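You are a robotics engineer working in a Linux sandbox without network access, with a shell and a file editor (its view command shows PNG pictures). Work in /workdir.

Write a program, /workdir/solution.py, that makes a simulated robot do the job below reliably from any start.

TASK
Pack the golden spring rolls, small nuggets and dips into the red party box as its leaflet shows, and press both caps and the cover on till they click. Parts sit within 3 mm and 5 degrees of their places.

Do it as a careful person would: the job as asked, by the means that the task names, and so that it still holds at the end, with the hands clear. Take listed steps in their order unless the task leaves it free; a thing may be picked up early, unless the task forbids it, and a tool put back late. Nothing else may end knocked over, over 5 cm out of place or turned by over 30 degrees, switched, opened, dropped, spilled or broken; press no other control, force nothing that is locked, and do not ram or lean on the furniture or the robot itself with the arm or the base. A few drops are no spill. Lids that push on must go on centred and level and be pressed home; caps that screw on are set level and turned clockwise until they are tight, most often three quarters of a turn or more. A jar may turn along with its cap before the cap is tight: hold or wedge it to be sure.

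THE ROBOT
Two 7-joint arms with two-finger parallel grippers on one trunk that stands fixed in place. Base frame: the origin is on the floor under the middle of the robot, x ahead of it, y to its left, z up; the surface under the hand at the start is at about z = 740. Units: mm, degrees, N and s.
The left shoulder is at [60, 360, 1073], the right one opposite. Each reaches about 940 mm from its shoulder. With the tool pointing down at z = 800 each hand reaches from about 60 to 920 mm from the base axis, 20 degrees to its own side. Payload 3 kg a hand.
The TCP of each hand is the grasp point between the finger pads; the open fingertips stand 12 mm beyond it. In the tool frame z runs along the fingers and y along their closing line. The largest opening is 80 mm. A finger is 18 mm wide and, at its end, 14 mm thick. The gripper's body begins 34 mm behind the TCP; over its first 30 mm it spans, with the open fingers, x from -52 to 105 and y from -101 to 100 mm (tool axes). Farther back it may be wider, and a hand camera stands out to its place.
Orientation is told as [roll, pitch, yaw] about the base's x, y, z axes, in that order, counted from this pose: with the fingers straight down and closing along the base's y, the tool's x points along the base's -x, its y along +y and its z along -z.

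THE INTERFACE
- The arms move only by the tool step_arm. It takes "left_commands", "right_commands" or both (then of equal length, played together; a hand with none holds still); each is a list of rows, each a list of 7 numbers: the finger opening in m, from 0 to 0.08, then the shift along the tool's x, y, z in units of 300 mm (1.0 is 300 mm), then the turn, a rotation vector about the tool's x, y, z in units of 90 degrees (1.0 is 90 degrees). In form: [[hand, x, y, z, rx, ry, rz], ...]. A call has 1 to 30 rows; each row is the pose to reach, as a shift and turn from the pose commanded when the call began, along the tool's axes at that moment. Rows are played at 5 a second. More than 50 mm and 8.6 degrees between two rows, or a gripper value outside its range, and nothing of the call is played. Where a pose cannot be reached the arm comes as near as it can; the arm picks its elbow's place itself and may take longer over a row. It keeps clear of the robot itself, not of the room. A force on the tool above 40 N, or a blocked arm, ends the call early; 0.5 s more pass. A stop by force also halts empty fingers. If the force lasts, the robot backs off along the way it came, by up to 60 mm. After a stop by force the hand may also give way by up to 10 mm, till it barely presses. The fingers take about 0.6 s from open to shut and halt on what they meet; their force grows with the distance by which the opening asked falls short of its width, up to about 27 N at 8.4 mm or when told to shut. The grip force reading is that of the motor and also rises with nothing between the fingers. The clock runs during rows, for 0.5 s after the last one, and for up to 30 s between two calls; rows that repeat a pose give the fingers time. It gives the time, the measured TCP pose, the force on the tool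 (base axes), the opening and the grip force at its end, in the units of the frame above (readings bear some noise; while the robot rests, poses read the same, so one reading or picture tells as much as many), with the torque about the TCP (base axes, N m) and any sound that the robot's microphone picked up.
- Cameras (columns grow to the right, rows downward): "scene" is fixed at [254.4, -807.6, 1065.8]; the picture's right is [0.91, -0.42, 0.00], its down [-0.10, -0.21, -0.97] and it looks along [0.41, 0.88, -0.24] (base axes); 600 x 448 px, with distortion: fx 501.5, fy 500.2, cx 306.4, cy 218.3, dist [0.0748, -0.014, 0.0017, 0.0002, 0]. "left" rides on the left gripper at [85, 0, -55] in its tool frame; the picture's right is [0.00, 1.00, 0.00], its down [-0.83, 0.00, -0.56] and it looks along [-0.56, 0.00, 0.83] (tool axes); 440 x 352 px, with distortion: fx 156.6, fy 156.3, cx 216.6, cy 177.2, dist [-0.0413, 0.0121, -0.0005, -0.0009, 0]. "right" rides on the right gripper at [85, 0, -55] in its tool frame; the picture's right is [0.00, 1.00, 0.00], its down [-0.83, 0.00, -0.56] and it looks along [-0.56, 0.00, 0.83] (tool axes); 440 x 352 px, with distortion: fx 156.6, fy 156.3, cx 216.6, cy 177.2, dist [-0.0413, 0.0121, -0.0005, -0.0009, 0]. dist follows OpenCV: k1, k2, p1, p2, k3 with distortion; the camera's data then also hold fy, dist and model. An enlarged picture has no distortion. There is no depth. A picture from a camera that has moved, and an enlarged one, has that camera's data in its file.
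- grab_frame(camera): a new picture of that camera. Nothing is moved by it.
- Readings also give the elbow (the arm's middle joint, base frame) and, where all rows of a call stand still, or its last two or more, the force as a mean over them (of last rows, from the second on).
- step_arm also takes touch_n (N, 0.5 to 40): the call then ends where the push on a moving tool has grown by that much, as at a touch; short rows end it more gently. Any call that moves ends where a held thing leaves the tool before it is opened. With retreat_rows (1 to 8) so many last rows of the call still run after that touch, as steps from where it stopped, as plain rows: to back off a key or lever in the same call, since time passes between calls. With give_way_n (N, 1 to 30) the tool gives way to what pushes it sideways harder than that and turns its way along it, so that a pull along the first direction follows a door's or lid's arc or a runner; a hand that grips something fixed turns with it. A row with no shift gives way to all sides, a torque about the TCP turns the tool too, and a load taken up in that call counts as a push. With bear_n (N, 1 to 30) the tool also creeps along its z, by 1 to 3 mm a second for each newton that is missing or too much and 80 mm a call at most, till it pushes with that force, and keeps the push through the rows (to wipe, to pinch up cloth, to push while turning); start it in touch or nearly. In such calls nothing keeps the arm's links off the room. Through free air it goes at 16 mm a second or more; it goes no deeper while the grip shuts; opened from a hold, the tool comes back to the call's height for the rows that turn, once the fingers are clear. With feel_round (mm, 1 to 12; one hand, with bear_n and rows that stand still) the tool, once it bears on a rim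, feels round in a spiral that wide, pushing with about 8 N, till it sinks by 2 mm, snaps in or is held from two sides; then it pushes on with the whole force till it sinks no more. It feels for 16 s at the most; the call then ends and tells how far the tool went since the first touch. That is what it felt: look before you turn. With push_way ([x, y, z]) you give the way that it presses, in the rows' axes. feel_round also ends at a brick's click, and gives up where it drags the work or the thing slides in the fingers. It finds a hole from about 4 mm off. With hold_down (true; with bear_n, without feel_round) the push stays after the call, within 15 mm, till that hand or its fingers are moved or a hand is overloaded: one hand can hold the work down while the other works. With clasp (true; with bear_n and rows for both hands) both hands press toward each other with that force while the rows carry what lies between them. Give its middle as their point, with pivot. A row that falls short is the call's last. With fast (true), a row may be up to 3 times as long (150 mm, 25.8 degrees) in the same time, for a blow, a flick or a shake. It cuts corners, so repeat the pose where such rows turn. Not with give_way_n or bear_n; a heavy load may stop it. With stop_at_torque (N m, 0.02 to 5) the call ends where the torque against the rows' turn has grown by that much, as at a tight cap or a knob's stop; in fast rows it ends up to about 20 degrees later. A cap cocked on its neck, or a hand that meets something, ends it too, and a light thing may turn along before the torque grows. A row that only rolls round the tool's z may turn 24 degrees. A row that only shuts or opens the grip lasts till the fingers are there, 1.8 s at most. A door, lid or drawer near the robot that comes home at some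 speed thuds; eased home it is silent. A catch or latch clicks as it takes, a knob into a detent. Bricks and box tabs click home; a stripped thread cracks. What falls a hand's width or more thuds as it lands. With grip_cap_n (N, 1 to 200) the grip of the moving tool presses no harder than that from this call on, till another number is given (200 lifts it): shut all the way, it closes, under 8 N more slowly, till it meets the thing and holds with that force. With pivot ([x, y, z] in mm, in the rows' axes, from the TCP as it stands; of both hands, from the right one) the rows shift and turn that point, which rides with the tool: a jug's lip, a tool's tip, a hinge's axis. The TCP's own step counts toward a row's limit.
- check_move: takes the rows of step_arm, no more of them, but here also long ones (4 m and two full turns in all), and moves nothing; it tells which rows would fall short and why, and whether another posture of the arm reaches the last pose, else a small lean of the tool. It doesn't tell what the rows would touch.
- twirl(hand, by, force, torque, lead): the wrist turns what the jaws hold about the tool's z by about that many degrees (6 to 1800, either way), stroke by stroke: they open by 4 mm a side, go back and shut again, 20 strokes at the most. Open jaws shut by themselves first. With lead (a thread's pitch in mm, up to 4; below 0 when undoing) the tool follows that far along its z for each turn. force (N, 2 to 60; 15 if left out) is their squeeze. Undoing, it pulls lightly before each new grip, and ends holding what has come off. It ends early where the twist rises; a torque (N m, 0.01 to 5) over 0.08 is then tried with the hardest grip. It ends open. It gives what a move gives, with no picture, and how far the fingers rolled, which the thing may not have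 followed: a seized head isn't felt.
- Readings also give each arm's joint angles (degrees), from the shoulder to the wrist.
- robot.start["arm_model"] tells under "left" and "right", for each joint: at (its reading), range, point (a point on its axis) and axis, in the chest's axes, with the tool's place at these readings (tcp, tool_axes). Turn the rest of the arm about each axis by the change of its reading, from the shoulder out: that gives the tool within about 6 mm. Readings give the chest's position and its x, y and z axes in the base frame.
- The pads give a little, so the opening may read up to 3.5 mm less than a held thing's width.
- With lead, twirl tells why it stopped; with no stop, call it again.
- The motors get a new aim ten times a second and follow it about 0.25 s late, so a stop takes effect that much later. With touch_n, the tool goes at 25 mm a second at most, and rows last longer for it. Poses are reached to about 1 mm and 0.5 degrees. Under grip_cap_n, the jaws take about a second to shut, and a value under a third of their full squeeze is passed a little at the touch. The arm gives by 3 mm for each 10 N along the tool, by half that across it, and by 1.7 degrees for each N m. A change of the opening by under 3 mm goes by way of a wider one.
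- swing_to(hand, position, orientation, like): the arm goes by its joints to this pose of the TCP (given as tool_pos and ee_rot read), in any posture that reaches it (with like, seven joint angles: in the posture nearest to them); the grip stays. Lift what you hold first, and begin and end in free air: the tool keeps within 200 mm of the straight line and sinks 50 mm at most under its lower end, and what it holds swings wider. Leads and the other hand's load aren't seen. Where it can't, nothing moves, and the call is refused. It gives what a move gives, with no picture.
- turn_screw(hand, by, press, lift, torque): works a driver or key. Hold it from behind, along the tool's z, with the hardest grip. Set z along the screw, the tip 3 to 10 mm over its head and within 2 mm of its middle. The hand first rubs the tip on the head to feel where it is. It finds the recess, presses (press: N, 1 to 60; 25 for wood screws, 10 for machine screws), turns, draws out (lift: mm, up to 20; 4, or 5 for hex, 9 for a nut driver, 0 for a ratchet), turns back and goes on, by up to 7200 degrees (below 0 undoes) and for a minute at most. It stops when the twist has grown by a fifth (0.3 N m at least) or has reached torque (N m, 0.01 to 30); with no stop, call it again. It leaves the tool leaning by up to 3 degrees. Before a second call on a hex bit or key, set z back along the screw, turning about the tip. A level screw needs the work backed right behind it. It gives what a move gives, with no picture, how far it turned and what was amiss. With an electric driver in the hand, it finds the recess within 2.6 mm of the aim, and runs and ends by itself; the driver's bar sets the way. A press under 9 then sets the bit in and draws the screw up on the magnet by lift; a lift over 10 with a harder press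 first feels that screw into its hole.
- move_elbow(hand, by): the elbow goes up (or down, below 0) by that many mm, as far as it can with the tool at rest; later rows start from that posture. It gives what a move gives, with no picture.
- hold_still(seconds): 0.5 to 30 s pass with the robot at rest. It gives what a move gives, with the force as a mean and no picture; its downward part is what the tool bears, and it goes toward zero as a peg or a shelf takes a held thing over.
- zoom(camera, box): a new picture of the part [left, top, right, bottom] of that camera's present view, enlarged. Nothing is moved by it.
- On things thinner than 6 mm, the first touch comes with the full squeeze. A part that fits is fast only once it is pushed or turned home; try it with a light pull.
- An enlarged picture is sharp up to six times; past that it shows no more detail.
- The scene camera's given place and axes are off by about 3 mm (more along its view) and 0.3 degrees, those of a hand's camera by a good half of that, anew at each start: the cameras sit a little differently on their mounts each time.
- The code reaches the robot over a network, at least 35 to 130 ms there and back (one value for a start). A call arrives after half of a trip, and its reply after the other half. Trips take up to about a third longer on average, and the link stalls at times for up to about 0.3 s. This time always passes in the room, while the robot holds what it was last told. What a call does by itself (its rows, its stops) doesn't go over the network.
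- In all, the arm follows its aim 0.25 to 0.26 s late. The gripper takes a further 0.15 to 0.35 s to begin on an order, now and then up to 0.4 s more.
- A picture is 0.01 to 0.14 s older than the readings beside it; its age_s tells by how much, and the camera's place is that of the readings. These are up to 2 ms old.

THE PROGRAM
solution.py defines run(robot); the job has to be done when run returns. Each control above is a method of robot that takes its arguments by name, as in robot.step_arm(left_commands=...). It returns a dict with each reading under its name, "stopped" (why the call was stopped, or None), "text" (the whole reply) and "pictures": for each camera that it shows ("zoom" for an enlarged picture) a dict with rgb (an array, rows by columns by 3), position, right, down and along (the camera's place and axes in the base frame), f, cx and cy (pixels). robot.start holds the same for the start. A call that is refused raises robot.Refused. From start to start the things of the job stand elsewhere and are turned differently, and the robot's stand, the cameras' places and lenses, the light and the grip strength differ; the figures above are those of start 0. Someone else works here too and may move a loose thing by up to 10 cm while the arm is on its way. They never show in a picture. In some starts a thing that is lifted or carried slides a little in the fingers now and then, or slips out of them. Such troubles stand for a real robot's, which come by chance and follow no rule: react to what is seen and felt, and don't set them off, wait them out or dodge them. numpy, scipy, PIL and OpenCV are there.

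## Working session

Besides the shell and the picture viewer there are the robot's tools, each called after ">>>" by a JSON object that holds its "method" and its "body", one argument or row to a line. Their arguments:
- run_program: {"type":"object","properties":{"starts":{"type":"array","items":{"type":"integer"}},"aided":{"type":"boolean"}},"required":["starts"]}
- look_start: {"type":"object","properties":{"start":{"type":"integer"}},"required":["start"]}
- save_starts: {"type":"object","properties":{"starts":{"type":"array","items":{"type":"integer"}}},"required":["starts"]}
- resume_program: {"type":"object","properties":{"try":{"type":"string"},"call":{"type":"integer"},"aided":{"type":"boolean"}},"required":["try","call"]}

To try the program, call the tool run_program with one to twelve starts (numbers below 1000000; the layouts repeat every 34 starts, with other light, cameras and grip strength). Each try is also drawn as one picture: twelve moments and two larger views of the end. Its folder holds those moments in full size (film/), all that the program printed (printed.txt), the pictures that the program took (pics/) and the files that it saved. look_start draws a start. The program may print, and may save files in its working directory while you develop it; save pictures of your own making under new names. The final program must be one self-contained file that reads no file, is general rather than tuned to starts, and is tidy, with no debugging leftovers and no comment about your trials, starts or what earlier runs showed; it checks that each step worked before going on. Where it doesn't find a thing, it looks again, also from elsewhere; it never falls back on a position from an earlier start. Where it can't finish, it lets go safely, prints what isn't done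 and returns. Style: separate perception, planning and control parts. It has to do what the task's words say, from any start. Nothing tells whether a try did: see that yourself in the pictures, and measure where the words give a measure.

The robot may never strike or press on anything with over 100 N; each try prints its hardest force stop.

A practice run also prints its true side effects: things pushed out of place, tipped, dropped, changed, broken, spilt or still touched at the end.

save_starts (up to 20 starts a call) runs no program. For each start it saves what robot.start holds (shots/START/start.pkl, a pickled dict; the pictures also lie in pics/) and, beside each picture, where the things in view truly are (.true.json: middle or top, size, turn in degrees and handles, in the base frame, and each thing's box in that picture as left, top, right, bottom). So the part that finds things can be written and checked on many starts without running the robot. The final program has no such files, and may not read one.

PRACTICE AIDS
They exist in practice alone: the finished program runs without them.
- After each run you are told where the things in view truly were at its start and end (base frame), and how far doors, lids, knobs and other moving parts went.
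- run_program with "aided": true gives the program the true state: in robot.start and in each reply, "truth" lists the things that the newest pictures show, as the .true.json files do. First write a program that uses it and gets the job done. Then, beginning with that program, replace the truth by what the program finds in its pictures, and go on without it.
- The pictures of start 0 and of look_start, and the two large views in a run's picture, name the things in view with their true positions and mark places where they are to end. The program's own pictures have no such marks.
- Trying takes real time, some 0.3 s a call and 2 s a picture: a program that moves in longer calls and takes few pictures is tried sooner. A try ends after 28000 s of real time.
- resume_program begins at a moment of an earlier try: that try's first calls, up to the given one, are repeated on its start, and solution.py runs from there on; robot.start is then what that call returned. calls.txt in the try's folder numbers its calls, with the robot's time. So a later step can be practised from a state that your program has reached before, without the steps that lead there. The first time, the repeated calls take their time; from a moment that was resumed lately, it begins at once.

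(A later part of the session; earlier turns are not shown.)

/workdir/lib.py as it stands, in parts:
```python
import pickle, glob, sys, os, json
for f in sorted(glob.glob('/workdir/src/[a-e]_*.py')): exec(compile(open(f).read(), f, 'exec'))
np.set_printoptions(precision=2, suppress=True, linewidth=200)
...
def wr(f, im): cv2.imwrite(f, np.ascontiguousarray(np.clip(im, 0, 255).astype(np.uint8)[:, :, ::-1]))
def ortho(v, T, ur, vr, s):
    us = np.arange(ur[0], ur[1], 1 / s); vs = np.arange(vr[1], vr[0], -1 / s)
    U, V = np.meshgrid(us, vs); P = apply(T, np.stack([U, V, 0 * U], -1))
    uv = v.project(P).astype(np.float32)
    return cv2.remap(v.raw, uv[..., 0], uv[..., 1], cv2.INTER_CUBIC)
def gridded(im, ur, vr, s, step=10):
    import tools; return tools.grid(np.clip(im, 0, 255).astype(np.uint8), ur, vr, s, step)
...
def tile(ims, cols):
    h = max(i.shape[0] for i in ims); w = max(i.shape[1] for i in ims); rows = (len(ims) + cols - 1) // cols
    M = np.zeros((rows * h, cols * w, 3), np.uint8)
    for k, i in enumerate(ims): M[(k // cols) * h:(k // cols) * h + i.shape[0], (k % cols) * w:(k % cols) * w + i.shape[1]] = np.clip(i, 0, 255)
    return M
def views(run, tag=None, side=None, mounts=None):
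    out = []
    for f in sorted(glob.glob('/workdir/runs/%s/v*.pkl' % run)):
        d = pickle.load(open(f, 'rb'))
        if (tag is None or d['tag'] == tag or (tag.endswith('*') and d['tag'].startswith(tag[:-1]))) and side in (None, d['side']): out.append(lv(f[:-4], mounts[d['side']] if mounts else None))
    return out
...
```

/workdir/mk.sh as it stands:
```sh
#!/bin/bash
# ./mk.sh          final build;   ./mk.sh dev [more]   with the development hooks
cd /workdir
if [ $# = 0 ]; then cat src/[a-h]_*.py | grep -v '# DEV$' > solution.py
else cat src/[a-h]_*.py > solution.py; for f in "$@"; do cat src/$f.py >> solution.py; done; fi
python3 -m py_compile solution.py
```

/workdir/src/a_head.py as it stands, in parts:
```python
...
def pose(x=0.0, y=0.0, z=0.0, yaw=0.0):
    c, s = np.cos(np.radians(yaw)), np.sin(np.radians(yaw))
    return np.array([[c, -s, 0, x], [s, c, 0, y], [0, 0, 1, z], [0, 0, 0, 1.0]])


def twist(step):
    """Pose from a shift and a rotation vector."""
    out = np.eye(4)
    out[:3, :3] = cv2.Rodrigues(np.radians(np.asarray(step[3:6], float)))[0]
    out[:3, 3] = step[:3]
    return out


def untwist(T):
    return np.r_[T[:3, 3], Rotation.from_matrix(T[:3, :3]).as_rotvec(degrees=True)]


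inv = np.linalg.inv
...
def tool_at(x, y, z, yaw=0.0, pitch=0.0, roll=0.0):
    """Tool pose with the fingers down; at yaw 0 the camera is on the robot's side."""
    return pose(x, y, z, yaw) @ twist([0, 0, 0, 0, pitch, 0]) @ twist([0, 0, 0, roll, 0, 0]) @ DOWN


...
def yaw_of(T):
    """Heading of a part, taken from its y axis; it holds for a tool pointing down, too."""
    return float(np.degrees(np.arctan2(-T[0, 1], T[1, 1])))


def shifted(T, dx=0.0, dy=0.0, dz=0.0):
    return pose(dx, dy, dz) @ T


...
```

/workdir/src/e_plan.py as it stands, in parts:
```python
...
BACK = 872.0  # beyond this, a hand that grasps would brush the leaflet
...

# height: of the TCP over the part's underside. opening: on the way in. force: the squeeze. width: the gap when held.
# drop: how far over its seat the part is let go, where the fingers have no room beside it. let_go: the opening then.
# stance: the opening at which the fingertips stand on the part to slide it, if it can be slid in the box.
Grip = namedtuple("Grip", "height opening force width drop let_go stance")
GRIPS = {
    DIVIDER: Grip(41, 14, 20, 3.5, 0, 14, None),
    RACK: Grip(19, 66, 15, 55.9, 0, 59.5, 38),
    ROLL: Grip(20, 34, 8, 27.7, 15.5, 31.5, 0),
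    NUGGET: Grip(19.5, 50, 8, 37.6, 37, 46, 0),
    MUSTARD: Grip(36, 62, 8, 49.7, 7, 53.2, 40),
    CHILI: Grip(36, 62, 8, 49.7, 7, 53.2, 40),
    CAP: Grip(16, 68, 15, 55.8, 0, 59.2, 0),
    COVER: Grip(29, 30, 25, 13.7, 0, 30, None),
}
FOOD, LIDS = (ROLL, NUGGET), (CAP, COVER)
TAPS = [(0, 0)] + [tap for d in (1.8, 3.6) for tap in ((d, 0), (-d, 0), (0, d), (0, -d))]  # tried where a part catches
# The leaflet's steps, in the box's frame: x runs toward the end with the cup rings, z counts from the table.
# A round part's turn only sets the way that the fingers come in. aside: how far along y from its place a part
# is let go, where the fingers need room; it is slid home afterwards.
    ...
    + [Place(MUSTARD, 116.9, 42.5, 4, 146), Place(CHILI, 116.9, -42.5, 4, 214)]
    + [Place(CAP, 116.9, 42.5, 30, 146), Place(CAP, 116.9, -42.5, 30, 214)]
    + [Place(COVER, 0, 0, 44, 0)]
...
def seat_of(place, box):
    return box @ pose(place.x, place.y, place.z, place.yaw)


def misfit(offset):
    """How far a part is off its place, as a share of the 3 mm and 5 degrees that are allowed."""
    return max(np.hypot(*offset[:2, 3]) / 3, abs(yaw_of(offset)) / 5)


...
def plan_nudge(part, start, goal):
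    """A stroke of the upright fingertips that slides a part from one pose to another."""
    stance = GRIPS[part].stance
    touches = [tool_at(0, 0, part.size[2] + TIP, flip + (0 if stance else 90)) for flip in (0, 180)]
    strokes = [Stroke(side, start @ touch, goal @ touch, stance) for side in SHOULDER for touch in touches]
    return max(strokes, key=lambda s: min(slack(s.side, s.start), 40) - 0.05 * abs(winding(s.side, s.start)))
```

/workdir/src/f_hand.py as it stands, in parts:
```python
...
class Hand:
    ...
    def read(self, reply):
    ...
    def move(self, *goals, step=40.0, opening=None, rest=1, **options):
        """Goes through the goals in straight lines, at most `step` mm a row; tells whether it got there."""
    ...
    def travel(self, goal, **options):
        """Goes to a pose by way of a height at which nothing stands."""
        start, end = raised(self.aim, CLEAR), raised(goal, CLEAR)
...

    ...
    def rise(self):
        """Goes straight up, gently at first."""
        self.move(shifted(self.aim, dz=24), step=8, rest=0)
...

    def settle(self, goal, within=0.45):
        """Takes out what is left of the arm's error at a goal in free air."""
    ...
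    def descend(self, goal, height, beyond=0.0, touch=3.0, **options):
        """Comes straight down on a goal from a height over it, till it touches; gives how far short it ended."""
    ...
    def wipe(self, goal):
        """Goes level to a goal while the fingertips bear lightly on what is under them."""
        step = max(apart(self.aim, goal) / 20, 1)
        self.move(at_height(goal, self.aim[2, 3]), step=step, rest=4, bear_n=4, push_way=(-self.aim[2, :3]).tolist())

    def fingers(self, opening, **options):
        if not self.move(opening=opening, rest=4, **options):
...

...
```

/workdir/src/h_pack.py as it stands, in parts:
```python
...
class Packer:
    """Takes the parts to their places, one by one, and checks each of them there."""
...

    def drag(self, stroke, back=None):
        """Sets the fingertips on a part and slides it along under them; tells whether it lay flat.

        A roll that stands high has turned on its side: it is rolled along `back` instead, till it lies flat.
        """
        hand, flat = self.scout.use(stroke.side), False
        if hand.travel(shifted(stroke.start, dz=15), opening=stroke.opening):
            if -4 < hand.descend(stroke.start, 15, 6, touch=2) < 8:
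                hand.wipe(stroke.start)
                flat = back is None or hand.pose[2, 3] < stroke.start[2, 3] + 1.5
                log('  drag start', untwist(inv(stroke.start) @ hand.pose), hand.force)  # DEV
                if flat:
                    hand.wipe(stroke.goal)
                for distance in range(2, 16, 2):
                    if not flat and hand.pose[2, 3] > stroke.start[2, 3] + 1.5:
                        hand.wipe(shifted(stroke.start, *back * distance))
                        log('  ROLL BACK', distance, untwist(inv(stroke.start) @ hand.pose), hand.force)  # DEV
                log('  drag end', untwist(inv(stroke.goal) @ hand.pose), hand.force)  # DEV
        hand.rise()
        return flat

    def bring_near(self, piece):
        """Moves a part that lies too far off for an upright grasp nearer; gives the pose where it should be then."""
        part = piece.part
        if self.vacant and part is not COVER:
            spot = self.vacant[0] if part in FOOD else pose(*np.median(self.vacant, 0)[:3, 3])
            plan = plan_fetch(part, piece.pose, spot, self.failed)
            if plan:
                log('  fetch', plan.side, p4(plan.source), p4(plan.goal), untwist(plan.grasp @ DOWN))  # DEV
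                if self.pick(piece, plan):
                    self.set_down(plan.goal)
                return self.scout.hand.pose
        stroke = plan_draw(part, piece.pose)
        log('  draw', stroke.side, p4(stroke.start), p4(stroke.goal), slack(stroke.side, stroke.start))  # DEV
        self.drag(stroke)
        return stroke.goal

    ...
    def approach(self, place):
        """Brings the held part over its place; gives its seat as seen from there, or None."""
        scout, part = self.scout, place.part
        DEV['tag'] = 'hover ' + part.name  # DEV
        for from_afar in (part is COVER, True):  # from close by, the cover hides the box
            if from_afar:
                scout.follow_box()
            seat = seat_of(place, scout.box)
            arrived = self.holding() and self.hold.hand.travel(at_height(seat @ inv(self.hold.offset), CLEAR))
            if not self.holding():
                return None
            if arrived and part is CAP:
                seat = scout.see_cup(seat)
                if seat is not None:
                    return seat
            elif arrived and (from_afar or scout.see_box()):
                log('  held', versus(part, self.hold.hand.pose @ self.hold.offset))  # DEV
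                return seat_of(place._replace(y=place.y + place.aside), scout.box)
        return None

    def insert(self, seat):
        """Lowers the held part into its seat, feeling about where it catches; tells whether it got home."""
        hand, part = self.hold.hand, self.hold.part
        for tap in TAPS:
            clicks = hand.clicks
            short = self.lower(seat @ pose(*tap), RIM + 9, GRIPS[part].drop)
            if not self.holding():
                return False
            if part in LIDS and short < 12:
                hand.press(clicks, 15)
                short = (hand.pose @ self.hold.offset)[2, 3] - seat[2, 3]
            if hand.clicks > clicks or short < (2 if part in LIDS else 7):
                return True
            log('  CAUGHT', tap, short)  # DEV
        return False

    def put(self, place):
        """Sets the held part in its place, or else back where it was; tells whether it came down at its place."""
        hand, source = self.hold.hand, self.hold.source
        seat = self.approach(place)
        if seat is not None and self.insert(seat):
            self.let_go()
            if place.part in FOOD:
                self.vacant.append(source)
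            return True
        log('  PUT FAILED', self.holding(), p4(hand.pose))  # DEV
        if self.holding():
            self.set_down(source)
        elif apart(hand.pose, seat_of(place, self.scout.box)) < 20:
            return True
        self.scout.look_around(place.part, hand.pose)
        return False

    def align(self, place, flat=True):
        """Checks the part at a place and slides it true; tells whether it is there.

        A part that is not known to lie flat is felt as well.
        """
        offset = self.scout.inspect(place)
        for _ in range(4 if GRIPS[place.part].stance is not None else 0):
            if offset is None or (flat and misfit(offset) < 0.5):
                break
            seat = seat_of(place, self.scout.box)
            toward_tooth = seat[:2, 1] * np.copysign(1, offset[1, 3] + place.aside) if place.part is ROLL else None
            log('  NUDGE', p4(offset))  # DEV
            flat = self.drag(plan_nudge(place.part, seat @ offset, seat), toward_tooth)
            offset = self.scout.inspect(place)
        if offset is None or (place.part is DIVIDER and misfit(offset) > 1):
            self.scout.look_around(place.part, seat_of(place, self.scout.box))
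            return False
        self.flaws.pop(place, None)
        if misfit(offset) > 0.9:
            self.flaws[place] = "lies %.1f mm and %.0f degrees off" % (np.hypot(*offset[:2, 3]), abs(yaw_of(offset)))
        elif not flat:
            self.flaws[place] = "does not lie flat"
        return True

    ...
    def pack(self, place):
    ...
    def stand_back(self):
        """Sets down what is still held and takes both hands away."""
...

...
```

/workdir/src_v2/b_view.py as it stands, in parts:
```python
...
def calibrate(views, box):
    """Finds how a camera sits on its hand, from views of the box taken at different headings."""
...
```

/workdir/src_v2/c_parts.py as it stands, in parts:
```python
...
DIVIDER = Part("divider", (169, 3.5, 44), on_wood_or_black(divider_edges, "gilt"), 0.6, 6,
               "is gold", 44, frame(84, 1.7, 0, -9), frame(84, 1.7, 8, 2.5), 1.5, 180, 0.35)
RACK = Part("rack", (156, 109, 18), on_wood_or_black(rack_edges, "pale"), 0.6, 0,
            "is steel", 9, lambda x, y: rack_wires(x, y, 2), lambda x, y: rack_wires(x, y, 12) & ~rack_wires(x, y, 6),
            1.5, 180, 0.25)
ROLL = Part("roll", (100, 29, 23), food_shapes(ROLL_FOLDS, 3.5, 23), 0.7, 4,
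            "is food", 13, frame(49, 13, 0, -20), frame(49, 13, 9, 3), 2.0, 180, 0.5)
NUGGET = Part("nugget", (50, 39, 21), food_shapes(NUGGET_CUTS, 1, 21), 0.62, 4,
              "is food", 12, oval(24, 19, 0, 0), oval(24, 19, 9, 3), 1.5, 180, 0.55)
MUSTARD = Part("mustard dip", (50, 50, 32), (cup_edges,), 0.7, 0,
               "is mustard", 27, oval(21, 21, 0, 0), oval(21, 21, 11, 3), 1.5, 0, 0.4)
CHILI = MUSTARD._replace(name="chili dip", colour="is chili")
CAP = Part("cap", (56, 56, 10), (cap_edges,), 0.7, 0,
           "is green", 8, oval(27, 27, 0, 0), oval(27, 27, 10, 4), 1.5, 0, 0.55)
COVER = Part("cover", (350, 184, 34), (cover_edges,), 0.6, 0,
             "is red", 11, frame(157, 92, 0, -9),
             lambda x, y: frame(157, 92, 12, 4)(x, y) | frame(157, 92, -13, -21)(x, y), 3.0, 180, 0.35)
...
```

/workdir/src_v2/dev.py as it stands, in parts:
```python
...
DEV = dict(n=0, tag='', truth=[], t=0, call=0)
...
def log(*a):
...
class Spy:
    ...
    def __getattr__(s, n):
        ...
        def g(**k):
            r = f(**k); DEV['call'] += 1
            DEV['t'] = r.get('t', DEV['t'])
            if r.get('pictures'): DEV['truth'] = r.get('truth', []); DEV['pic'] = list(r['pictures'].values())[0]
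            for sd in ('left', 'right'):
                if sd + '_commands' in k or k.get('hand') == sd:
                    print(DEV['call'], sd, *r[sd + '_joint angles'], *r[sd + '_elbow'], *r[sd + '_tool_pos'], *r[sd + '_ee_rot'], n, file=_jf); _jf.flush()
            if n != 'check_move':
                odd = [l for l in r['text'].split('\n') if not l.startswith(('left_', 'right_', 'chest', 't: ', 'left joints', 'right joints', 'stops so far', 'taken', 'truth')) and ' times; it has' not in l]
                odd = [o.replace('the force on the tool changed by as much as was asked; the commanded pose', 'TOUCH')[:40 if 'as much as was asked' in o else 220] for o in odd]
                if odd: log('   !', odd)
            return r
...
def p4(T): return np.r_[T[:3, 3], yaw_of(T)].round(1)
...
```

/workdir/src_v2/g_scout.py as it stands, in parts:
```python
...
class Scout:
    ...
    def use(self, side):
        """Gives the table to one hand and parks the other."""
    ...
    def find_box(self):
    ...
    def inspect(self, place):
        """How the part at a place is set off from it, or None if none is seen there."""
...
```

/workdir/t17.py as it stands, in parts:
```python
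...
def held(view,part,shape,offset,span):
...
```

```bash
cd /workdir && cat > ed.py <<'E'
def sub(f,a,b):
    f='/workdir/src/'+{'a':'a_head','b':'b_view','c':'c_parts','e':'e_plan','f':'f_hand','g':'g_scout','h':'h_pack'}.get(f,f)+'.py'
    s=open(f).read(); assert s.count(a)==1,(f,a,s.count(a)); open(f,'w').write(s.replace(a,b))
def cut(f,a,b,new):
    f='/workdir/src/'+{'a':'a_head','b':'b_view','c':'c_parts','e':'e_plan','f':'f_hand','g':'g_scout','h':'h_pack'}.get(f,f)+'.py'
    s=open(f).read(); assert s.count(a)==1,(f,a,s.count(a)); i=s.index(a); j=s.index(b,i+len(a)); open(f,'w').write(s[:i]+new+s[j:])
E
python3 - <<'E'
from ed import *
cut('e','# height: of the TCP over','FOOD, LIDS','''# height: of the TCP over the part's underside. opening: on the way in. force: the squeeze. width: the gap when held.
# let_go: the opening that frees it. stance: the opening at which the fingertips stand on it, if it can be slid.
Grip = namedtuple("Grip", "height opening force width let_go stance")
GRIPS = {
    DIVIDER: Grip(41, 14, 20, 3.5, 14, None),
    RACK: Grip(19, 66, 15, 55.9, 59.5, 38),
    ROLL: Grip(20, 34, 8, 27.7, 33, 0),
    NUGGET: Grip(19.5, 50, 8, 37.6, 46, 0),
    MUSTARD: Grip(36, 62, 8, 49.7, 53.2, 40),
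    CHILI: Grip(36, 62, 8, 49.7, 53.2, 40),
    CAP: Grip(16, 68, 15, 55.8, 59.2, 0),
    COVER: Grip(29, 30, 25, 13.7, 30, None),
}
''')
cut('e',"# A round part's turn only sets","    + [Place(CAP",'''# A round part's turn only sets the way that the fingers come in. drop: how far over its place a part is let go,
# where the fingers have no room beside it.
Place = namedtuple("Place", "part x y z yaw drop", defaults=[0.0])
LEAFLET = (
    [Place(DIVIDER, x, 0, 4, 90) for x in (82, -32)]
    + [Place(RACK, -91.9, 0, 4, 90)]
    + [Place(ROLL, -91.9, y, 11.5, 0, drop) for y, drop in ((57, 34), (19, 16), (-19, 16), (-57, 34))]
    + [Place(NUGGET, x, y, 4, 90, 37) for y in (56.7, 0, -56.7) for x in (-2.6, 52.6)]
    + [Place(MUSTARD, 116.9, 42.5, 4, 146, 7), Place(CHILI, 116.9, -42.5, 4, 214, 7)]
''')
sub('h','seat_of(place._replace(y=place.y + place.aside), scout.box)','seat_of(place, scout.box)')
sub('h','def insert(self, seat):','def insert(self, seat, drop):')
sub('h','RIM + 9, GRIPS[part].drop)','RIM + 9, drop)')
sub('h','self.insert(seat):','self.insert(seat, place.drop):')
cut('h','    def drag(self, stroke, back=None):','    def bring_near','''    def drag(self, stroke, back=None):
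        """Sets the fingertips on a part and slides it along under them; tells whether it lay flat.

        A roll that stands high has turned on its side: it is rolled along `back` instead, unless that lifts it more.
        """
        hand, flat = self.scout.use(stroke.side), False
        level = stroke.start[2, 3] + 1.5
        if hand.travel(shifted(stroke.start, dz=15), opening=stroke.opening):
            if -4 < hand.descend(stroke.start, 15, 6, touch=2) < 10:
                first = hand.wipe(stroke.start)
                flat = back is None or first < level
                log('  drag start', untwist(inv(stroke.start) @ hand.pose), hand.force)  # DEV
                for goal in [stroke.goal] if flat else [shifted(stroke.start, *back * d) for d in range(2, 16, 2)]:
                    if not level < hand.wipe(goal) < first + 0.8:
                        break
                    log('  ROLL BACK', untwist(inv(stroke.start) @ hand.pose), hand.force)  # DEV
                log('  drag end', untwist(inv(stroke.goal) @ hand.pose), hand.force)  # DEV
        hand.rise()
        return flat

''')
sub('f','''        """Goes level to a goal while the fingertips bear lightly on what is under them."""''','''        """Goes level to a goal while the fingertips bear lightly on what is under them; gives the height there."""''')
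sub('f','''push_way=(-self.aim[2, :3]).tolist())
''','''push_way=(-self.aim[2, :3]).tolist())
        return self.pose[2, 3]
''')
cut('h','''        offset = self.scout.inspect(place)
        for _ in range(4''','        if offset is None or (place.part is DIVIDER','''        offset, way = self.scout.inspect(place), 0
        for _ in range(5 if GRIPS[place.part].stance is not None else 0):
            if offset is None or (flat and misfit(offset) < 0.5):
                break
            seat, way = seat_of(place, self.scout.box), -way or np.copysign(1, offset[1, 3])
            log('  NUDGE', p4(offset))  # DEV
            stroke = plan_nudge(place.part, seat @ offset, seat)
            flat = self.drag(stroke, way * seat[:2, 1] if place.part is ROLL else None)
            offset = self.scout.inspect(place)
''')
E
cat > src/x_roll.py <<'E'

def run(robot):
    robot = Spy(robot)
    p = Packer(robot); s = p.scout; h = s.hands['left']
    def truth(): return robot.grab_frame(camera=s.hand.side)['truth']
    def near(p, name='spring'): return min([t for t in truth() if name in t['name']], key=lambda t: np.hypot(*(np.array(t['centre'][:2]) - p)))
    h.opening = 0; h.rise(); h.travel(tool_at(574, 211.7, 790, 92)); h.move(tool_at(574, 211.7, 773, 92), step=4); h.fingers(36); h.rise()
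    s.find_box()
    for side in ("right", "left"): s.calibrate(side)
    s.packed = list(LEAFLET[:3]); place = LEAFLET[4]
    for err, tilt in ((4, 0), (-4, 0), (5, 0), (-5, 0), (6, 0), (-6, 0), (0, 30), (0, -30), (0, 36), (0, -36)):
        h = s.use('left'); seat = seat_of(place, s.box); h.travel(tool_at(*seat[:2, 3], 860, 92), opening=40)
        t = near(seat[:2, 3]); G = tool_at(*t['centre'][:2], 771.5, yaw_of(seat) + 180)
        h.move(shifted(G, dz=20), opening=40); h.move(G, step=4); h.settle(G); h.fingers(0, grip_cap_n=8); h.move(shifted(G, dz=60), step=8)
        up = 33.5 + 14 * abs(tilt) / 30
        T = seat @ pose(0, err, 11.5 + up) @ twist([0, 0, 0, tilt, 0, 0]) @ tool_at(0, 0, 8.5, 180)
        h.move(shifted(T, dz=20), T, step=5); h.settle(T); h.fingers(36); h.rise()
        t0 = near(seat[:2, 3])['tilt']; log('TRIAL', err, tilt, t0); n = DEV['call']
        if t0 > 6:
            ok = p.align(place, flat=False); t = near(seat[:2, 3]); k = near(seat[:2, 3], 'rack')
            print(err, tilt, 't', t0, '>', t['tilt'], ok, list(p.flaws.values()), p4(inv(seat_of(place, s.box)) @ pose(*t['centre']))[:2], 'rack', p4(inv(s.box) @ pose(*k['centre']))[:2], DEV['call'] - n)
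        else: print(err, tilt, t0)
E
./mk.sh dev x_roll
```

```text
(no output)
```

>>> {"method": "resume_program", "body": {
  "try": "017_start70",
  "call": 134,
  "aided": true
}}

```text
start 70: the program ran to its end; ended at 1280 s after 558 calls; force stops 0; side effects: none; picture: runs/025_start70/film.png
truly, at the start (base frame, mm): party box middle [562.0, 119.0, 766.0], turned -88.0 degrees; gold divider middle [576.0, 342.0, 768.0], turned -99.0 degrees; gold divider middle [572.0, 313.0, 768.0], turned -99.0 degrees; roll rack middle [770.0, 205.0, 749.0], turned -1.0 degrees; golden spring roll middle [585.0, -141.0, 755.0], turned 10.0 degrees; golden spring roll middle [594.0, -188.0, 755.0], turned 5.0 degrees; golden spring roll middle [597.0, -236.0, 755.0], turned 9.0 degrees; golden spring roll middle [606.0, -284.0, 755.0], turned 4.0 degrees; small nugget middle [683.0, -136.0, 754.0], turned 15.0 degrees; small nugget middle [691.0, -200.0, 754.0], turned -3.0 degrees; small nugget middle [699.0, -263.0, 754.0], turned 11.0 degrees; small nugget middle [750.0, -128.0, 754.0], turned 1.0 degrees; small nugget middle [759.0, -191.0, 754.0], turned 19.0 degrees; small nugget middle [767.0, -255.0, 754.0], turned 4.0 degrees; chili dip cup middle [706.0, 57.0, 756.0], turned -111.0 degrees; mustard dip cup middle [804.0, 17.0, 756.0], turned -100.0 degrees
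truly, at the end (base frame, mm): party box middle [562.0, 118.0, 766.0], turned -88.0 degrees; gold divider middle [564.0, 36.0, 766.0], turned -88.0 degrees; gold divider middle [561.0, 150.0, 766.0], turned -88.0 degrees; roll rack middle [559.0, 208.0, 753.0], turned -88.0 degrees; golden spring roll middle [578.0, 211.0, 763.0], turned 92.0 degrees; golden spring roll middle [594.0, -188.0, 755.0], turned 5.0 degrees; golden spring roll middle [597.0, -236.0, 755.0], turned 9.0 degrees; golden spring roll middle [606.0, -284.0, 755.0], turned 4.0 degrees; small nugget middle [683.0, -136.0, 754.0], turned 15.0 degrees; small nugget middle [691.0, -200.0, 754.0], turned -3.0 degrees; small nugget middle [699.0, -263.0, 754.0], turned 11.0 degrees; small nugget middle [750.0, -128.0, 754.0], turned 1.0 degrees; small nugget middle [759.0, -191.0, 754.0], turned 19.0 degrees; small nugget middle [767.0, -255.0, 754.0], turned 4.0 degrees; chili dip cup middle [706.0, 57.0, 756.0], turned -111.0 degrees; mustard dip cup middle [804.0, 17.0, 756.0], turned -100.0 degrees
4 0 t 72 > 0 True [] [ 1.5 -1.4] rack [-91.2  -1.4] 90
-4 0 0
5 0 t 72 > 0 True [] [ 0.3 -2.3] rack [-90.4  -2.3] 90
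-5 0 5
6 0 t 39 > 0 True [] [ 1.8 -1. ] rack [-89.9  -2. ] 88
-6 0 t 12 > 0 True [] [-0.1  1.2] rack [-89.8   0.1] 19
0 30 t 9 > 0 True [] [-0.1  0.9] rack [-89.7   0.8] 18
0 -30 t 16 > 0 True [] [-1.3 -0. ] rack [-89.9  -0.2] 30
0 36 0
0 -36 t 19 > 0 True [] [-0.1  0.9] rack [-89.7   0.8] 15
```

```bash
cd /workdir && cat > src/x_res.py <<'E'

def run(robot):
    robot = Spy(robot)
    p = Packer(robot); s = p.scout
    for h in s.hands.values(): h.rise()
    s.find_box()
    for side in ("right", "left"): s.calibrate(side)
    s.packed = list(LEAFLET[:FIRST]); p.vacant = [pose(*v, 744) for v in VACANT]
    try:
        for place in LEAFLET[FIRST:LAST]: p.pack(place)
    except Unfinished as e: print(e)
    p.stand_back()
E
echo "FIRST, LAST, VACANT = 16, 17, [(697, -196)]" > src/x_cfg.py; ./mk.sh dev x_res x_cfg
```

```text
(no output)
```

>>> {"method": "resume_program", "body": {
  "try": "017_start75",
  "call": 638,
  "aided": true
}}

```text
start 75: the program ran to its end; ended at 1514 s after 174 calls; force stops 0; side effects: mini basket was pushed out of place; picture: runs/026_start75/film.png
truly, at the start (base frame, mm): party box middle [568.0, 115.0, 766.0], turned -74.0 degrees; gold divider middle [618.0, 343.0, 768.0], turned -90.0 degrees; gold divider middle [618.0, 313.0, 768.0], turned -90.0 degrees; roll rack middle [770.0, 186.0, 749.0], turned -2.0 degrees; golden spring roll middle [597.0, -132.0, 755.0], turned 7.0 degrees; golden spring roll middle [603.0, -180.0, 755.0], turned 2.0 degrees; golden spring roll middle [603.0, -228.0, 755.0], turned 6.0 degrees; golden spring roll middle [609.0, -275.0, 755.0], turned 1.0 degrees; small nugget middle [695.0, -134.0, 754.0], turned 12.0 degrees; small nugget middle [699.0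, -197.0, 754.0], turned -6.0 degrees; small nugget middle [703.0, -261.0, 754.0], turned 8.0 degrees; small nugget middle [763.0, -129.0, 754.0], turned -2.0 degrees; small nugget middle [767.0, -193.0, 754.0], turned 16.0 degrees; small nugget middle [771.0, -257.0, 754.0], turned 1.0 degrees; chili dip cup middle [750.0, 54.0, 756.0], turned -79.0 degrees; mustard dip cup middle [742.0, -34.0, 756.0], turned -91.0 degrees
truly, at the end (base frame, mm): party box middle [567.0, 115.0, 766.0], turned -75.0 degrees; gold divider middle [589.0, 37.0, 766.0], turned -75.0 degrees; gold divider middle [558.0, 146.0, 766.0], turned -75.0 degrees; roll rack middle [546.0, 204.0, 753.0], turned -75.0 degrees; golden spring roll middle [602.0, 220.0, 765.0], turned -75.0 degrees; golden spring roll middle [490.0, 190.0, 763.0], turned -75.0 degrees; golden spring roll middle [561.0, 210.0, 765.0], turned -75.0 degrees; golden spring roll middle [526.0, 198.0, 764.0], turned -75.0 degrees; small nugget middle [636.0, 79.0, 754.0], turned 15.0 degrees; small nugget middle [566.0, 118.0, 754.0], turned 15.0 degrees; small nugget middle [582.0, 64.0, 754.0], turned 17.0 degrees; small nugget middle [511.0, 101.0, 754.0], turned 15.0 degrees; small nugget middle [622.0, 133.0, 754.0], turned 17.0 degrees; small nugget middle [529.0, 49.0, 754.0], turned 16.0 degrees; chili dip cup middle [558.0, -9.0, 760.0], turned -89.0 degrees; dip cup cap middle [641.0, 13.0, 775.0], turned -35.0 degrees
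```

```bash
cd /workdir && cut -c1-150 runs/026_start75/log.txt
```

```text
[6 1187] SURVEY
[24 1220] box 0.5036270022392273 [565.6 117.  739.  -74.6] 1.0 0.6264827
[38 1247] mount right 6 [ 0.7 -0.2  1.9  0.1 -0.2  0.1] [567.7 115.1 740.  -74.7] 0.952836201402167
[52 1274] mount left 6 [-0.3  0.9  0.2 -0.2 -0.3 -0. ] [567.5 115.1 739.9 -74.6] 0.8543331284572834
[52 1274] == cap (116.9, -42.5, 30, 214, 0.0)
[52 1274] sightings cap [(0.99, 964.0, -323.0), (0.88, 643.0, 5.5)]
[56 1283]   close cap v020 1.00 [ 964.3 -323.9  737.8   -0. ] 1.00 0 T?
[56 1283] plan None
[56 1283]   draw right [ 945.6 -324.7  762.8 -177.7] [ 843.4 -328.7  762.8 -177.7] -2.3469310432799375
[64 1300]    ! ['stopped in row 7 (right hand): TOUCH now']
[64 1300]   descend [ 1.6 -1.5 -1.   0.2  0.3 -0.4] [-1.3  0.1  0.4]
[65 1302]   drag start [ 1.2  0.5 -1.4 -0.1 -0.3  0.1] [0.5 2.  3.6]
[66 1308]   drag end [-5.4  0.6  5.9 -0.   0.3  0.1] [3.6 0.1 3.7]
[71 1318]   around cap [[956.4, -323.7]]
[73 1320]   close cap v022 0.95 [ 959.2 -324.6  738.4   -0. ] 1.00 0 T?
[73 1320] plan None
[73 1320]   draw right [ 940.5 -325.4  763.4 -177.7] [ 843.4 -329.2  763.4 -177.7] 2.6367657857914537
[79 1336]    ! ['stopped in row 7 (right hand): TOUCH now']
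[79 1336]   descend [ 1.5  1.  -0.1 -0.2  0.  -0.3] [-0.5 -0.9  0.3]
[80 1337]   drag start [ 1.   0.2 -0.6  0.3  0.4  0.1] [0.3 0.4 3.6]
[81 1340]    ! ['the right forearm leant on something, up to 45 N', 'hardest press of base, trunk or arm so far: 45 N', 'stopped in row 9 (right hand)
[81 1340]   drag end [48.6 -2.5 48.3  0.4  1.5  0.2] [-0.8 -0.3  0.6]
[82 1341]    ! ['the right forearm leant on something, up to 8 N', 'hardest press of base, trunk or arm so far: 45 N']
[83 1342]    ! ['hardest press of base, trunk or arm so far: 45 N']
[84 1348]    ! ['hardest press of base, trunk or arm so far: 45 N']
[85 1350]    ! ['hardest press of base, trunk or arm so far: 45 N']
[86 1350]   around cap [[953.4, -325.7]]
[87 1352]    ! ['hardest press of base, trunk or arm so far: 45 N']
[88 1352]   close cap v024 0.95 [ 955.9 -325.1  738.6   -0. ] 1.00 0 T?
[88 1352] plan None
[88 1352]   draw right [ 937.3 -325.8  763.6 -177.8] [ 843.4 -329.5  763.6 -177.8] 5.764864188620777
[89 1361]    ! ['hardest press of base, trunk or arm so far: 45 N']
[90 1363]    ! ['hardest press of base, trunk or arm so far: 45 N']
[91 1364]    ! ['hardest press of base, trunk or arm so far: 45 N']
[92 1365]    ! ['hardest press of base, trunk or arm so far: 45 N']
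[93 1367]    ! ['hardest press of base, trunk or arm so far: 45 N', 'stopped in row 7 (right hand): TOUCH now']
[93 1367]   descend [ 0.5 -0.1 -1.1  0.3 -0.1  0. ] [-0.5 -0.5  1.2]
[94 1369]    ! ['hardest press of base, trunk or arm so far: 45 N']
[94 1369]   drag start [ 1.2  0.7 -0.5  0.1  0.4 -0.3] [-0.8 -0.2  5. ]
[95 1374]    ! ['hardest press of base, trunk or arm so far: 45 N']
[95 1374]   drag end [-5.8 -0.2  5.9 -0.2 -0.8  0. ] [ 1.8 -1.7  4.3]
[96 1375]    ! ['hardest press of base, trunk or arm so far: 45 N']
[97 1376]    ! ['hardest press of base, trunk or arm so far: 45 N']
[98 1382]    ! ['hardest press of base, trunk or arm so far: 45 N']
[99 1384]    ! ['hardest press of base, trunk or arm so far: 45 N']
[100 1384]   around cap [[930.9, -324.5]]
[100 1384]   ASKEW right
[101 1388]    ! ['hardest press of base, trunk or arm so far: 45 N']
[102 1390]    ! ['hardest press of base, trunk or arm so far: 45 N']
[103 1393]    ! ['hardest press of base, trunk or arm so far: 45 N']
[104 1393]   close cap v026 0.96 [ 933.7 -324.7  738.3   -0. ] 1.00 0 T?
[104 1393] plan None
[104 1393]   draw right [ 915.  -325.5  763.3 -177.7] [ 843.4 -328.3  763.3 -177.7] 24.61463554040631
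[105 1402]    ! ['hardest press of base, trunk or arm so far: 45 N']
[106 1404]    ! ['hardest press of base, trunk or arm so far: 45 N']
[107 1405]    ! ['hardest press of base, trunk or arm so far: 45 N']
[108 1406]    ! ['hardest press of base, trunk or arm so far: 45 N']
[109 1408]    ! ['hardest press of base, trunk or arm so far: 45 N', 'stopped in row 7 (right hand): TOUCH now']
[109 1408]   descend [ 1.7 -0.6 -0.8  0.   0.  -0.3] [-0.7 -0.3  0.3]
[110 1410]    ! ['hardest press of base, trunk or arm so far: 45 N']
[110 1410]   drag start [ 1.1  0.3 -1.2  0.   0.2  0.1] [-1.7  0.2  4.3]
[111 1415]    ! ['hardest press of base, trunk or arm so far: 45 N']
[111 1415]   ROLL BACK [-54.3  -0.4 -47.6   0.1   0.1   0. ] [-0.6  0.8  4.7]
[111 1415]   drag end [ 0.7 -0.4 -1.5  0.1  0.1  0. ] [-0.6  0.8  4.7]
[112 1417]    ! ['hardest press of base, trunk or arm so far: 45 N']
[113 1418]    ! ['hardest press of base, trunk or arm so far: 45 N']
[114 1424]    ! ['hardest press of base, trunk or arm so far: 45 N']
[115 1425]    ! ['hardest press of base, trunk or arm so far: 45 N']
[116 1425]   around cap [[863.4, -327.8]]
[117 1427]    ! ['hardest press of base, trunk or arm so far: 45 N']
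[118 1427]   close cap v028 1.00 [ 865.6 -327.1  738.4   -0. ] 1.00 0 T?
[118 1427] plan None
[118 1427]   fetch right [ 865.6 -327.1  738.4 -180. ] [ 697. -196.  744. -180.] [ 0.  0. 19.  0. 30.  0.]
[119 1433]    ! ['hardest press of base, trunk or arm so far: 45 N']
[120 1435]    ! ['hardest press of base, trunk or arm so far: 45 N']
[121 1435]   over z 739.1 0.16
[121 1435]   over v029 [ 864.6 -327.2  740.    -0. ] 0.99 T? alone 1.00 [ 0.3 -0.1  0.  -0. ]
[122 1437]    ! ['hardest press of base, trunk or arm so far: 45 N']
[123 1438]    ! ['hardest press of base, trunk or arm so far: 45 N']
[124 1440]    ! ['hardest press of base, trunk or arm so far: 45 N']
[125 1441]    ! ['hardest press of base, trunk or arm so far: 45 N']
[126 1442]    ! ['hardest press of base, trunk or arm so far: 45 N']
[127 1443]    ! ['hardest press of base, trunk or arm so far: 45 N']
[128 1444]    ! ['hardest press of base, trunk or arm so far: 45 N']
[128 1444]   descend [-0.4 -0.6  0.6 -0.1  0.1  0.1] [-0.5  0.   0.1]
[129 1446]    ! ['hardest press of base, trunk or arm so far: 45 N']
[129 1446]   gap 55.4 [-1.3  0.1 -0.5]
[130 1448]    ! ['hardest press of base, trunk or arm so far: 45 N']
[131 1449]    ! ['hardest press of base, trunk or arm so far: 45 N']
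[132 1452]    ! ['hardest press of base, trunk or arm so far: 45 N']
[133 1453]    ! ['hardest press of base, trunk or arm so far: 45 N']
[134 1454]    ! ['hardest press of base, trunk or arm so far: 45 N']
[135 1455]    ! ['hardest press of base, trunk or arm so far: 45 N']
[136 1456]    ! ['hardest press of base, trunk or arm so far: 45 N']
[137 1457]    ! ['hardest press of base, trunk or arm so far: 45 N']
[138 1460]    ! ['hardest press of base, trunk or arm so far: 45 N', 'stopped in row 11 (right hand): TOUCH no']
[138 1460]   descend [ 0.1  0.9  0.  -0.1 -0.3 -0.4] [-1.   0.3  0.5]
[139 1461]    ! ['hardest press of base, trunk or arm so far: 45 N']
[139 1461]   let go 59.3 [ 0.6  0.6 -0.6]
[140 1462]    ! ['hardest press of base, trunk or arm so far: 45 N']
[141 1463]    ! ['hardest press of base, trunk or arm so far: 45 N']
[142 1468]    ! ['hardest press of base, trunk or arm so far: 45 N']
[143 1470]    ! ['hardest press of base, trunk or arm so far: 45 N']
[144 1470]   around cap [[698.7, -196.9]]
[145 1472]    ! ['hardest press of base, trunk or arm so far: 45 N']
[146 1472]   close cap v031 1.00 [ 698.  -197.1  742.2   -0. ] 1.00 0 T?
[146 1472] plan ('right', array([ 698. , -197.1,  758.2,  -60. ]), array([557.5,  -8.9, 786. , -40.6]))
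[147 1476]    ! ['hardest press of base, trunk or arm so far: 45 N']
[148 1476]   over z 742.7 0.20
[148 1476]   over v032 [ 697.6 -196.8  744.    -0. ] 0.98 T? alone 0.98 [-0.5  0.4  0.  -0. ]
[149 1478]    ! ['hardest press of base, trunk or arm so far: 45 N']
[150 1479]    ! ['hardest press of base, trunk or arm so far: 45 N']
[151 1480]    ! ['hardest press of base, trunk or arm so far: 45 N']
[152 1480]    ! ['hardest press of base, trunk or arm so far: 45 N']
[153 1482]    ! ['hardest press of base, trunk or arm so far: 45 N']
[154 1484]    ! ['hardest press of base, trunk or arm so far: 45 N']
[155 1485]    ! ['hardest press of base, trunk or arm so far: 45 N']
[156 1486]    ! ['hardest press of base, trunk or arm so far: 45 N']
[157 1487]    ! ['hardest press of base, trunk or arm so far: 45 N']
[157 1487]   descend [ 0.3  0.3  0.3 -0.2  0.3  0.1] [ 0.3 -0.7  0.1]
[158 1489]    ! ['hardest press of base, trunk or arm so far: 45 N']
[158 1489]   gap 55.8 [0.9 0.1 0.2]
[159 1490]    ! ['hardest press of base, trunk or arm so far: 45 N']
[160 1491]    ! ['hardest press of base, trunk or arm so far: 45 N']
[161 1494]    ! ['hardest press of base, trunk or arm so far: 45 N']
[162 1494]   cup v033 [ -0.5  -0.7 -26.   -0. ] 1.00
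[163 1495]    ! ['hardest press of base, trunk or arm so far: 45 N']
[164 1496]    ! ['hardest press of base, trunk or arm so far: 45 N']
[165 1497]    ! ['hardest press of base, trunk or arm so far: 45 N']
[166 1500]    ! ['heard: snap', 'hardest press of base, trunk or arm so far: 45 N', 'stopped in row 12 (right hand): TOUCH no']
[166 1500]   descend [ 0.1  0.9 -0.4  0.3  0.   0.2] [-0.5 -0.3 -1.2]
[167 1502]    ! ['hardest press of base, trunk or arm so far: 45 N']
[167 1502]   let go 63.4 [ 0.4 -0.9  1.1]
[168 1503]    ! ['hardest press of base, trunk or arm so far: 45 N']
[169 1504]    ! ['hardest press of base, trunk or arm so far: 45 N']
[170 1507]    ! ['hardest press of base, trunk or arm so far: 45 N']
[171 1507]   box v034 [-0.3 -0.2  0.   0.1] 0.99 0.99 [0.9 0.5 0.4] T[ 0.3 -0.3  0.  -0.5] t0
[172 1507]   CHECK v035 [-0.7 -0.3  0.  -0. ] 1.00 1 T?
[173 1512]    ! ['hardest press of base, trunk or arm so far: 45 N']
[174 1514]    ! ['hardest press of base, trunk or arm so far: 45 N']
```

```bash
cd /workdir && sed -i "s/'stops so far', /'stops so far', 'hardest press', /" src/dev.py && python3 - <<'E'
from lib import *
import json
runs=['013_start34','013_start37','013_start39','014_start43','014_start46','014_start50','017_start70','017_start75','017_start82','017_start85','017_start72','014_start52']
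ims=[]
for r in runs:
    f=sorted(glob.glob('runs/%s/film/*'%r))[0]
    ims.append(cv2.resize(cv2.imread(f)[:,:,::-1],(440,329)))
wr('viz/a.png',tile(ims,3))
E
ls shots | head -40 | tr '\n' ' '
```

```text
0 1 10 11 12 13 14 15 16 17 18 19 2 3 4 5 6 7 8 9 
```

View /workdir/viz/a.png

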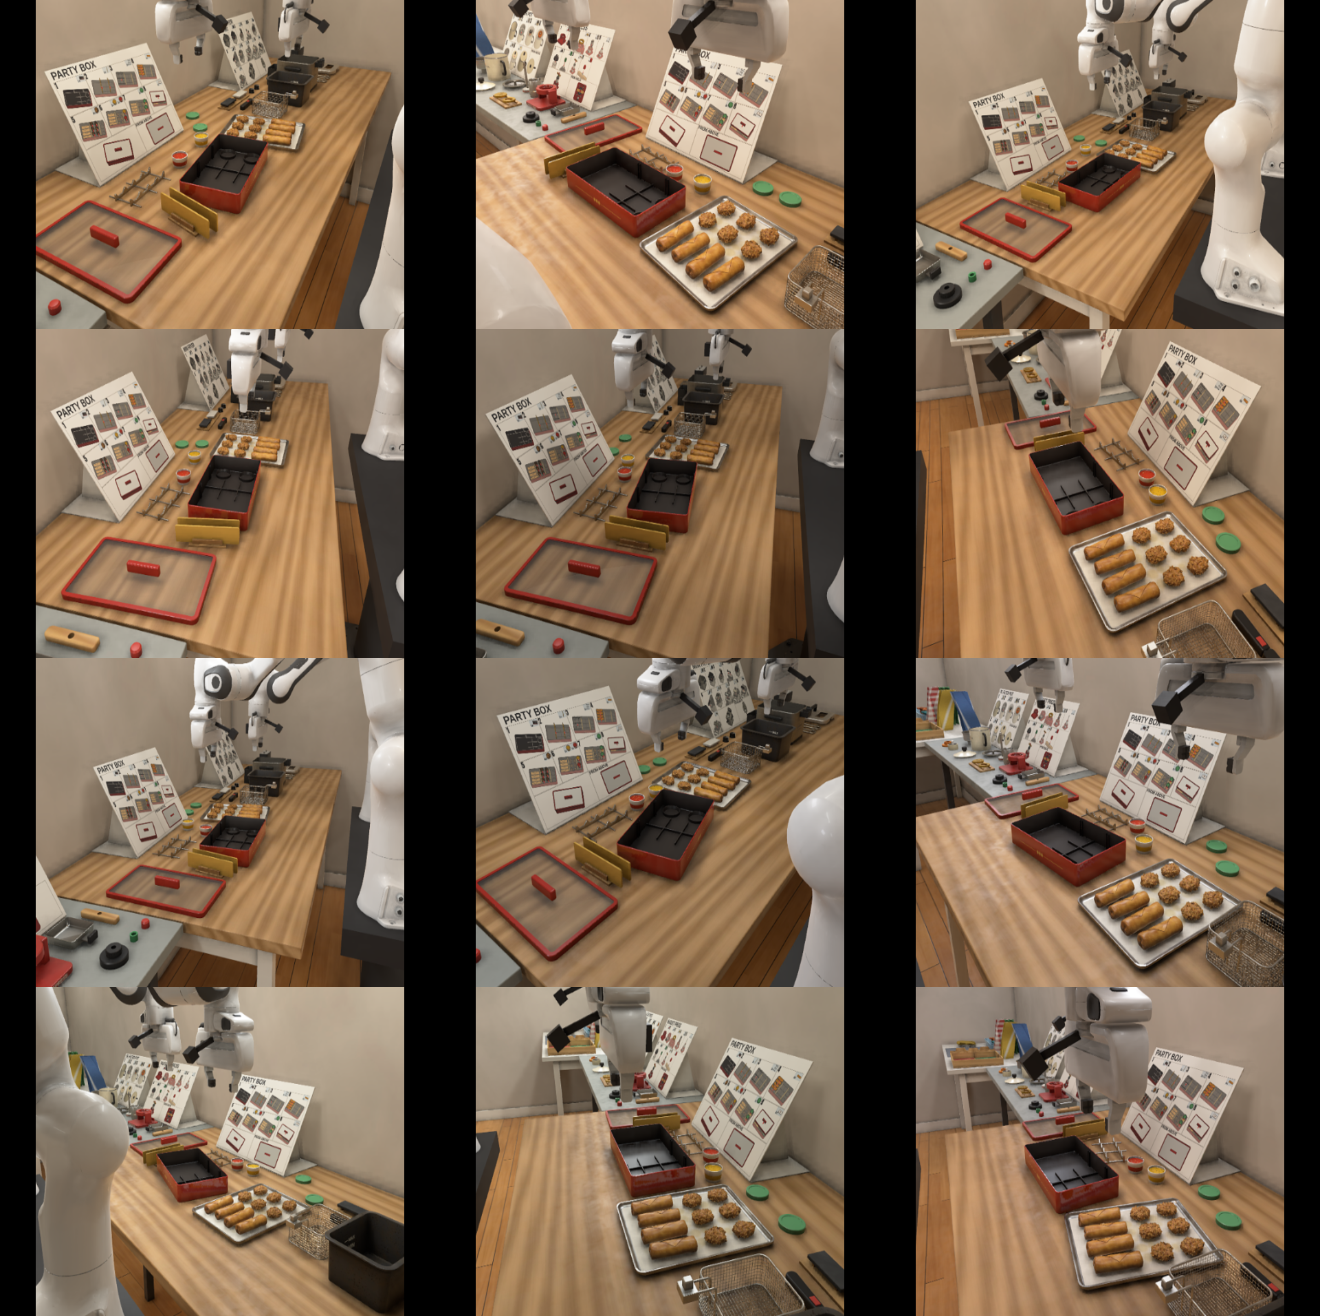

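```bash
cd /workdir && sed -n 1,30p ik.py; python3 - <<'E'
from lib import *
V=views('017_start75','survey')
ims=[gridded(ortho(v,pose(0,0,z),(520,900),(-620,-280),1.4),(520,900),(-620,-280),1.4,50) for v,z in ((V[0],740),(V[1],740),(V[0],810),(V[1],810))]
print(V[0].eye,V[1].eye)
wr('viz/a.png',tile(ims,2))
E
```

```text
from lib import *
from scipy.optimize import least_squares
st=pickle.load(open('shots/0/start.pkl','rb'))
AM=st['arm_model']; CH=np.array([0,0,1073.])
def fk(side,q):
    m=AM[side]; T=np.eye(4)
    for ax,p,at,a in zip(m['axis'],m['point'],m['at'],q):
        R=np.eye(4); R[:3,:3]=cv2.Rodrigues(np.array(ax)*np.radians(a-at))[0]; p=np.array(p); R[:3,3]=p-R[:3,:3]@p
        T=T@R
    E=np.eye(4); E[:3,:3]=np.array(m['tool_axes']).T; E[:3,3]=m['tcp']
    return shifted(T@E,*CH)
def ik(side,G,q0=None):
    m=AM[side]; lo,hi=np.array(m['range']).T
    q0=np.array(m['at']) if q0 is None else q0
    r=least_squares(lambda q:np.r_[untwist(inv(G)@fk(side,q))*[1,1,1,5,5,5],0.002*(q-q0)],np.clip(q0,lo+.1,hi-.1),bounds=(lo,hi))
    return r.x,np.linalg.norm(r.fun[:6])
if __name__=='__main__':
    print(AM['left']['range'])
    az=13
    for yaw in (0,90,150,165,180):
      for lean in (0,15,20,25,30,35,40):
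        q=np.array([13,50,0,50,0,100,13-yaw+0.]); best=0
        for r in range(760,920,4):
            x,y=60+r*np.cos(np.radians(az)),-360+r*np.sin(np.radians(az))
            G=pose(x,y,756,az)@twist([0,0,0,0,-lean,0])@pose(yaw=yaw)@DOWN
            q1,e=ik('right',G,q)
            if e<0.5: best=r; q=q1
            elif best: break
        print(yaw,lean,best,q.round())
[ 528.72 -250.9  1039.53] [ 684.1  -250.51 1039.55]
```

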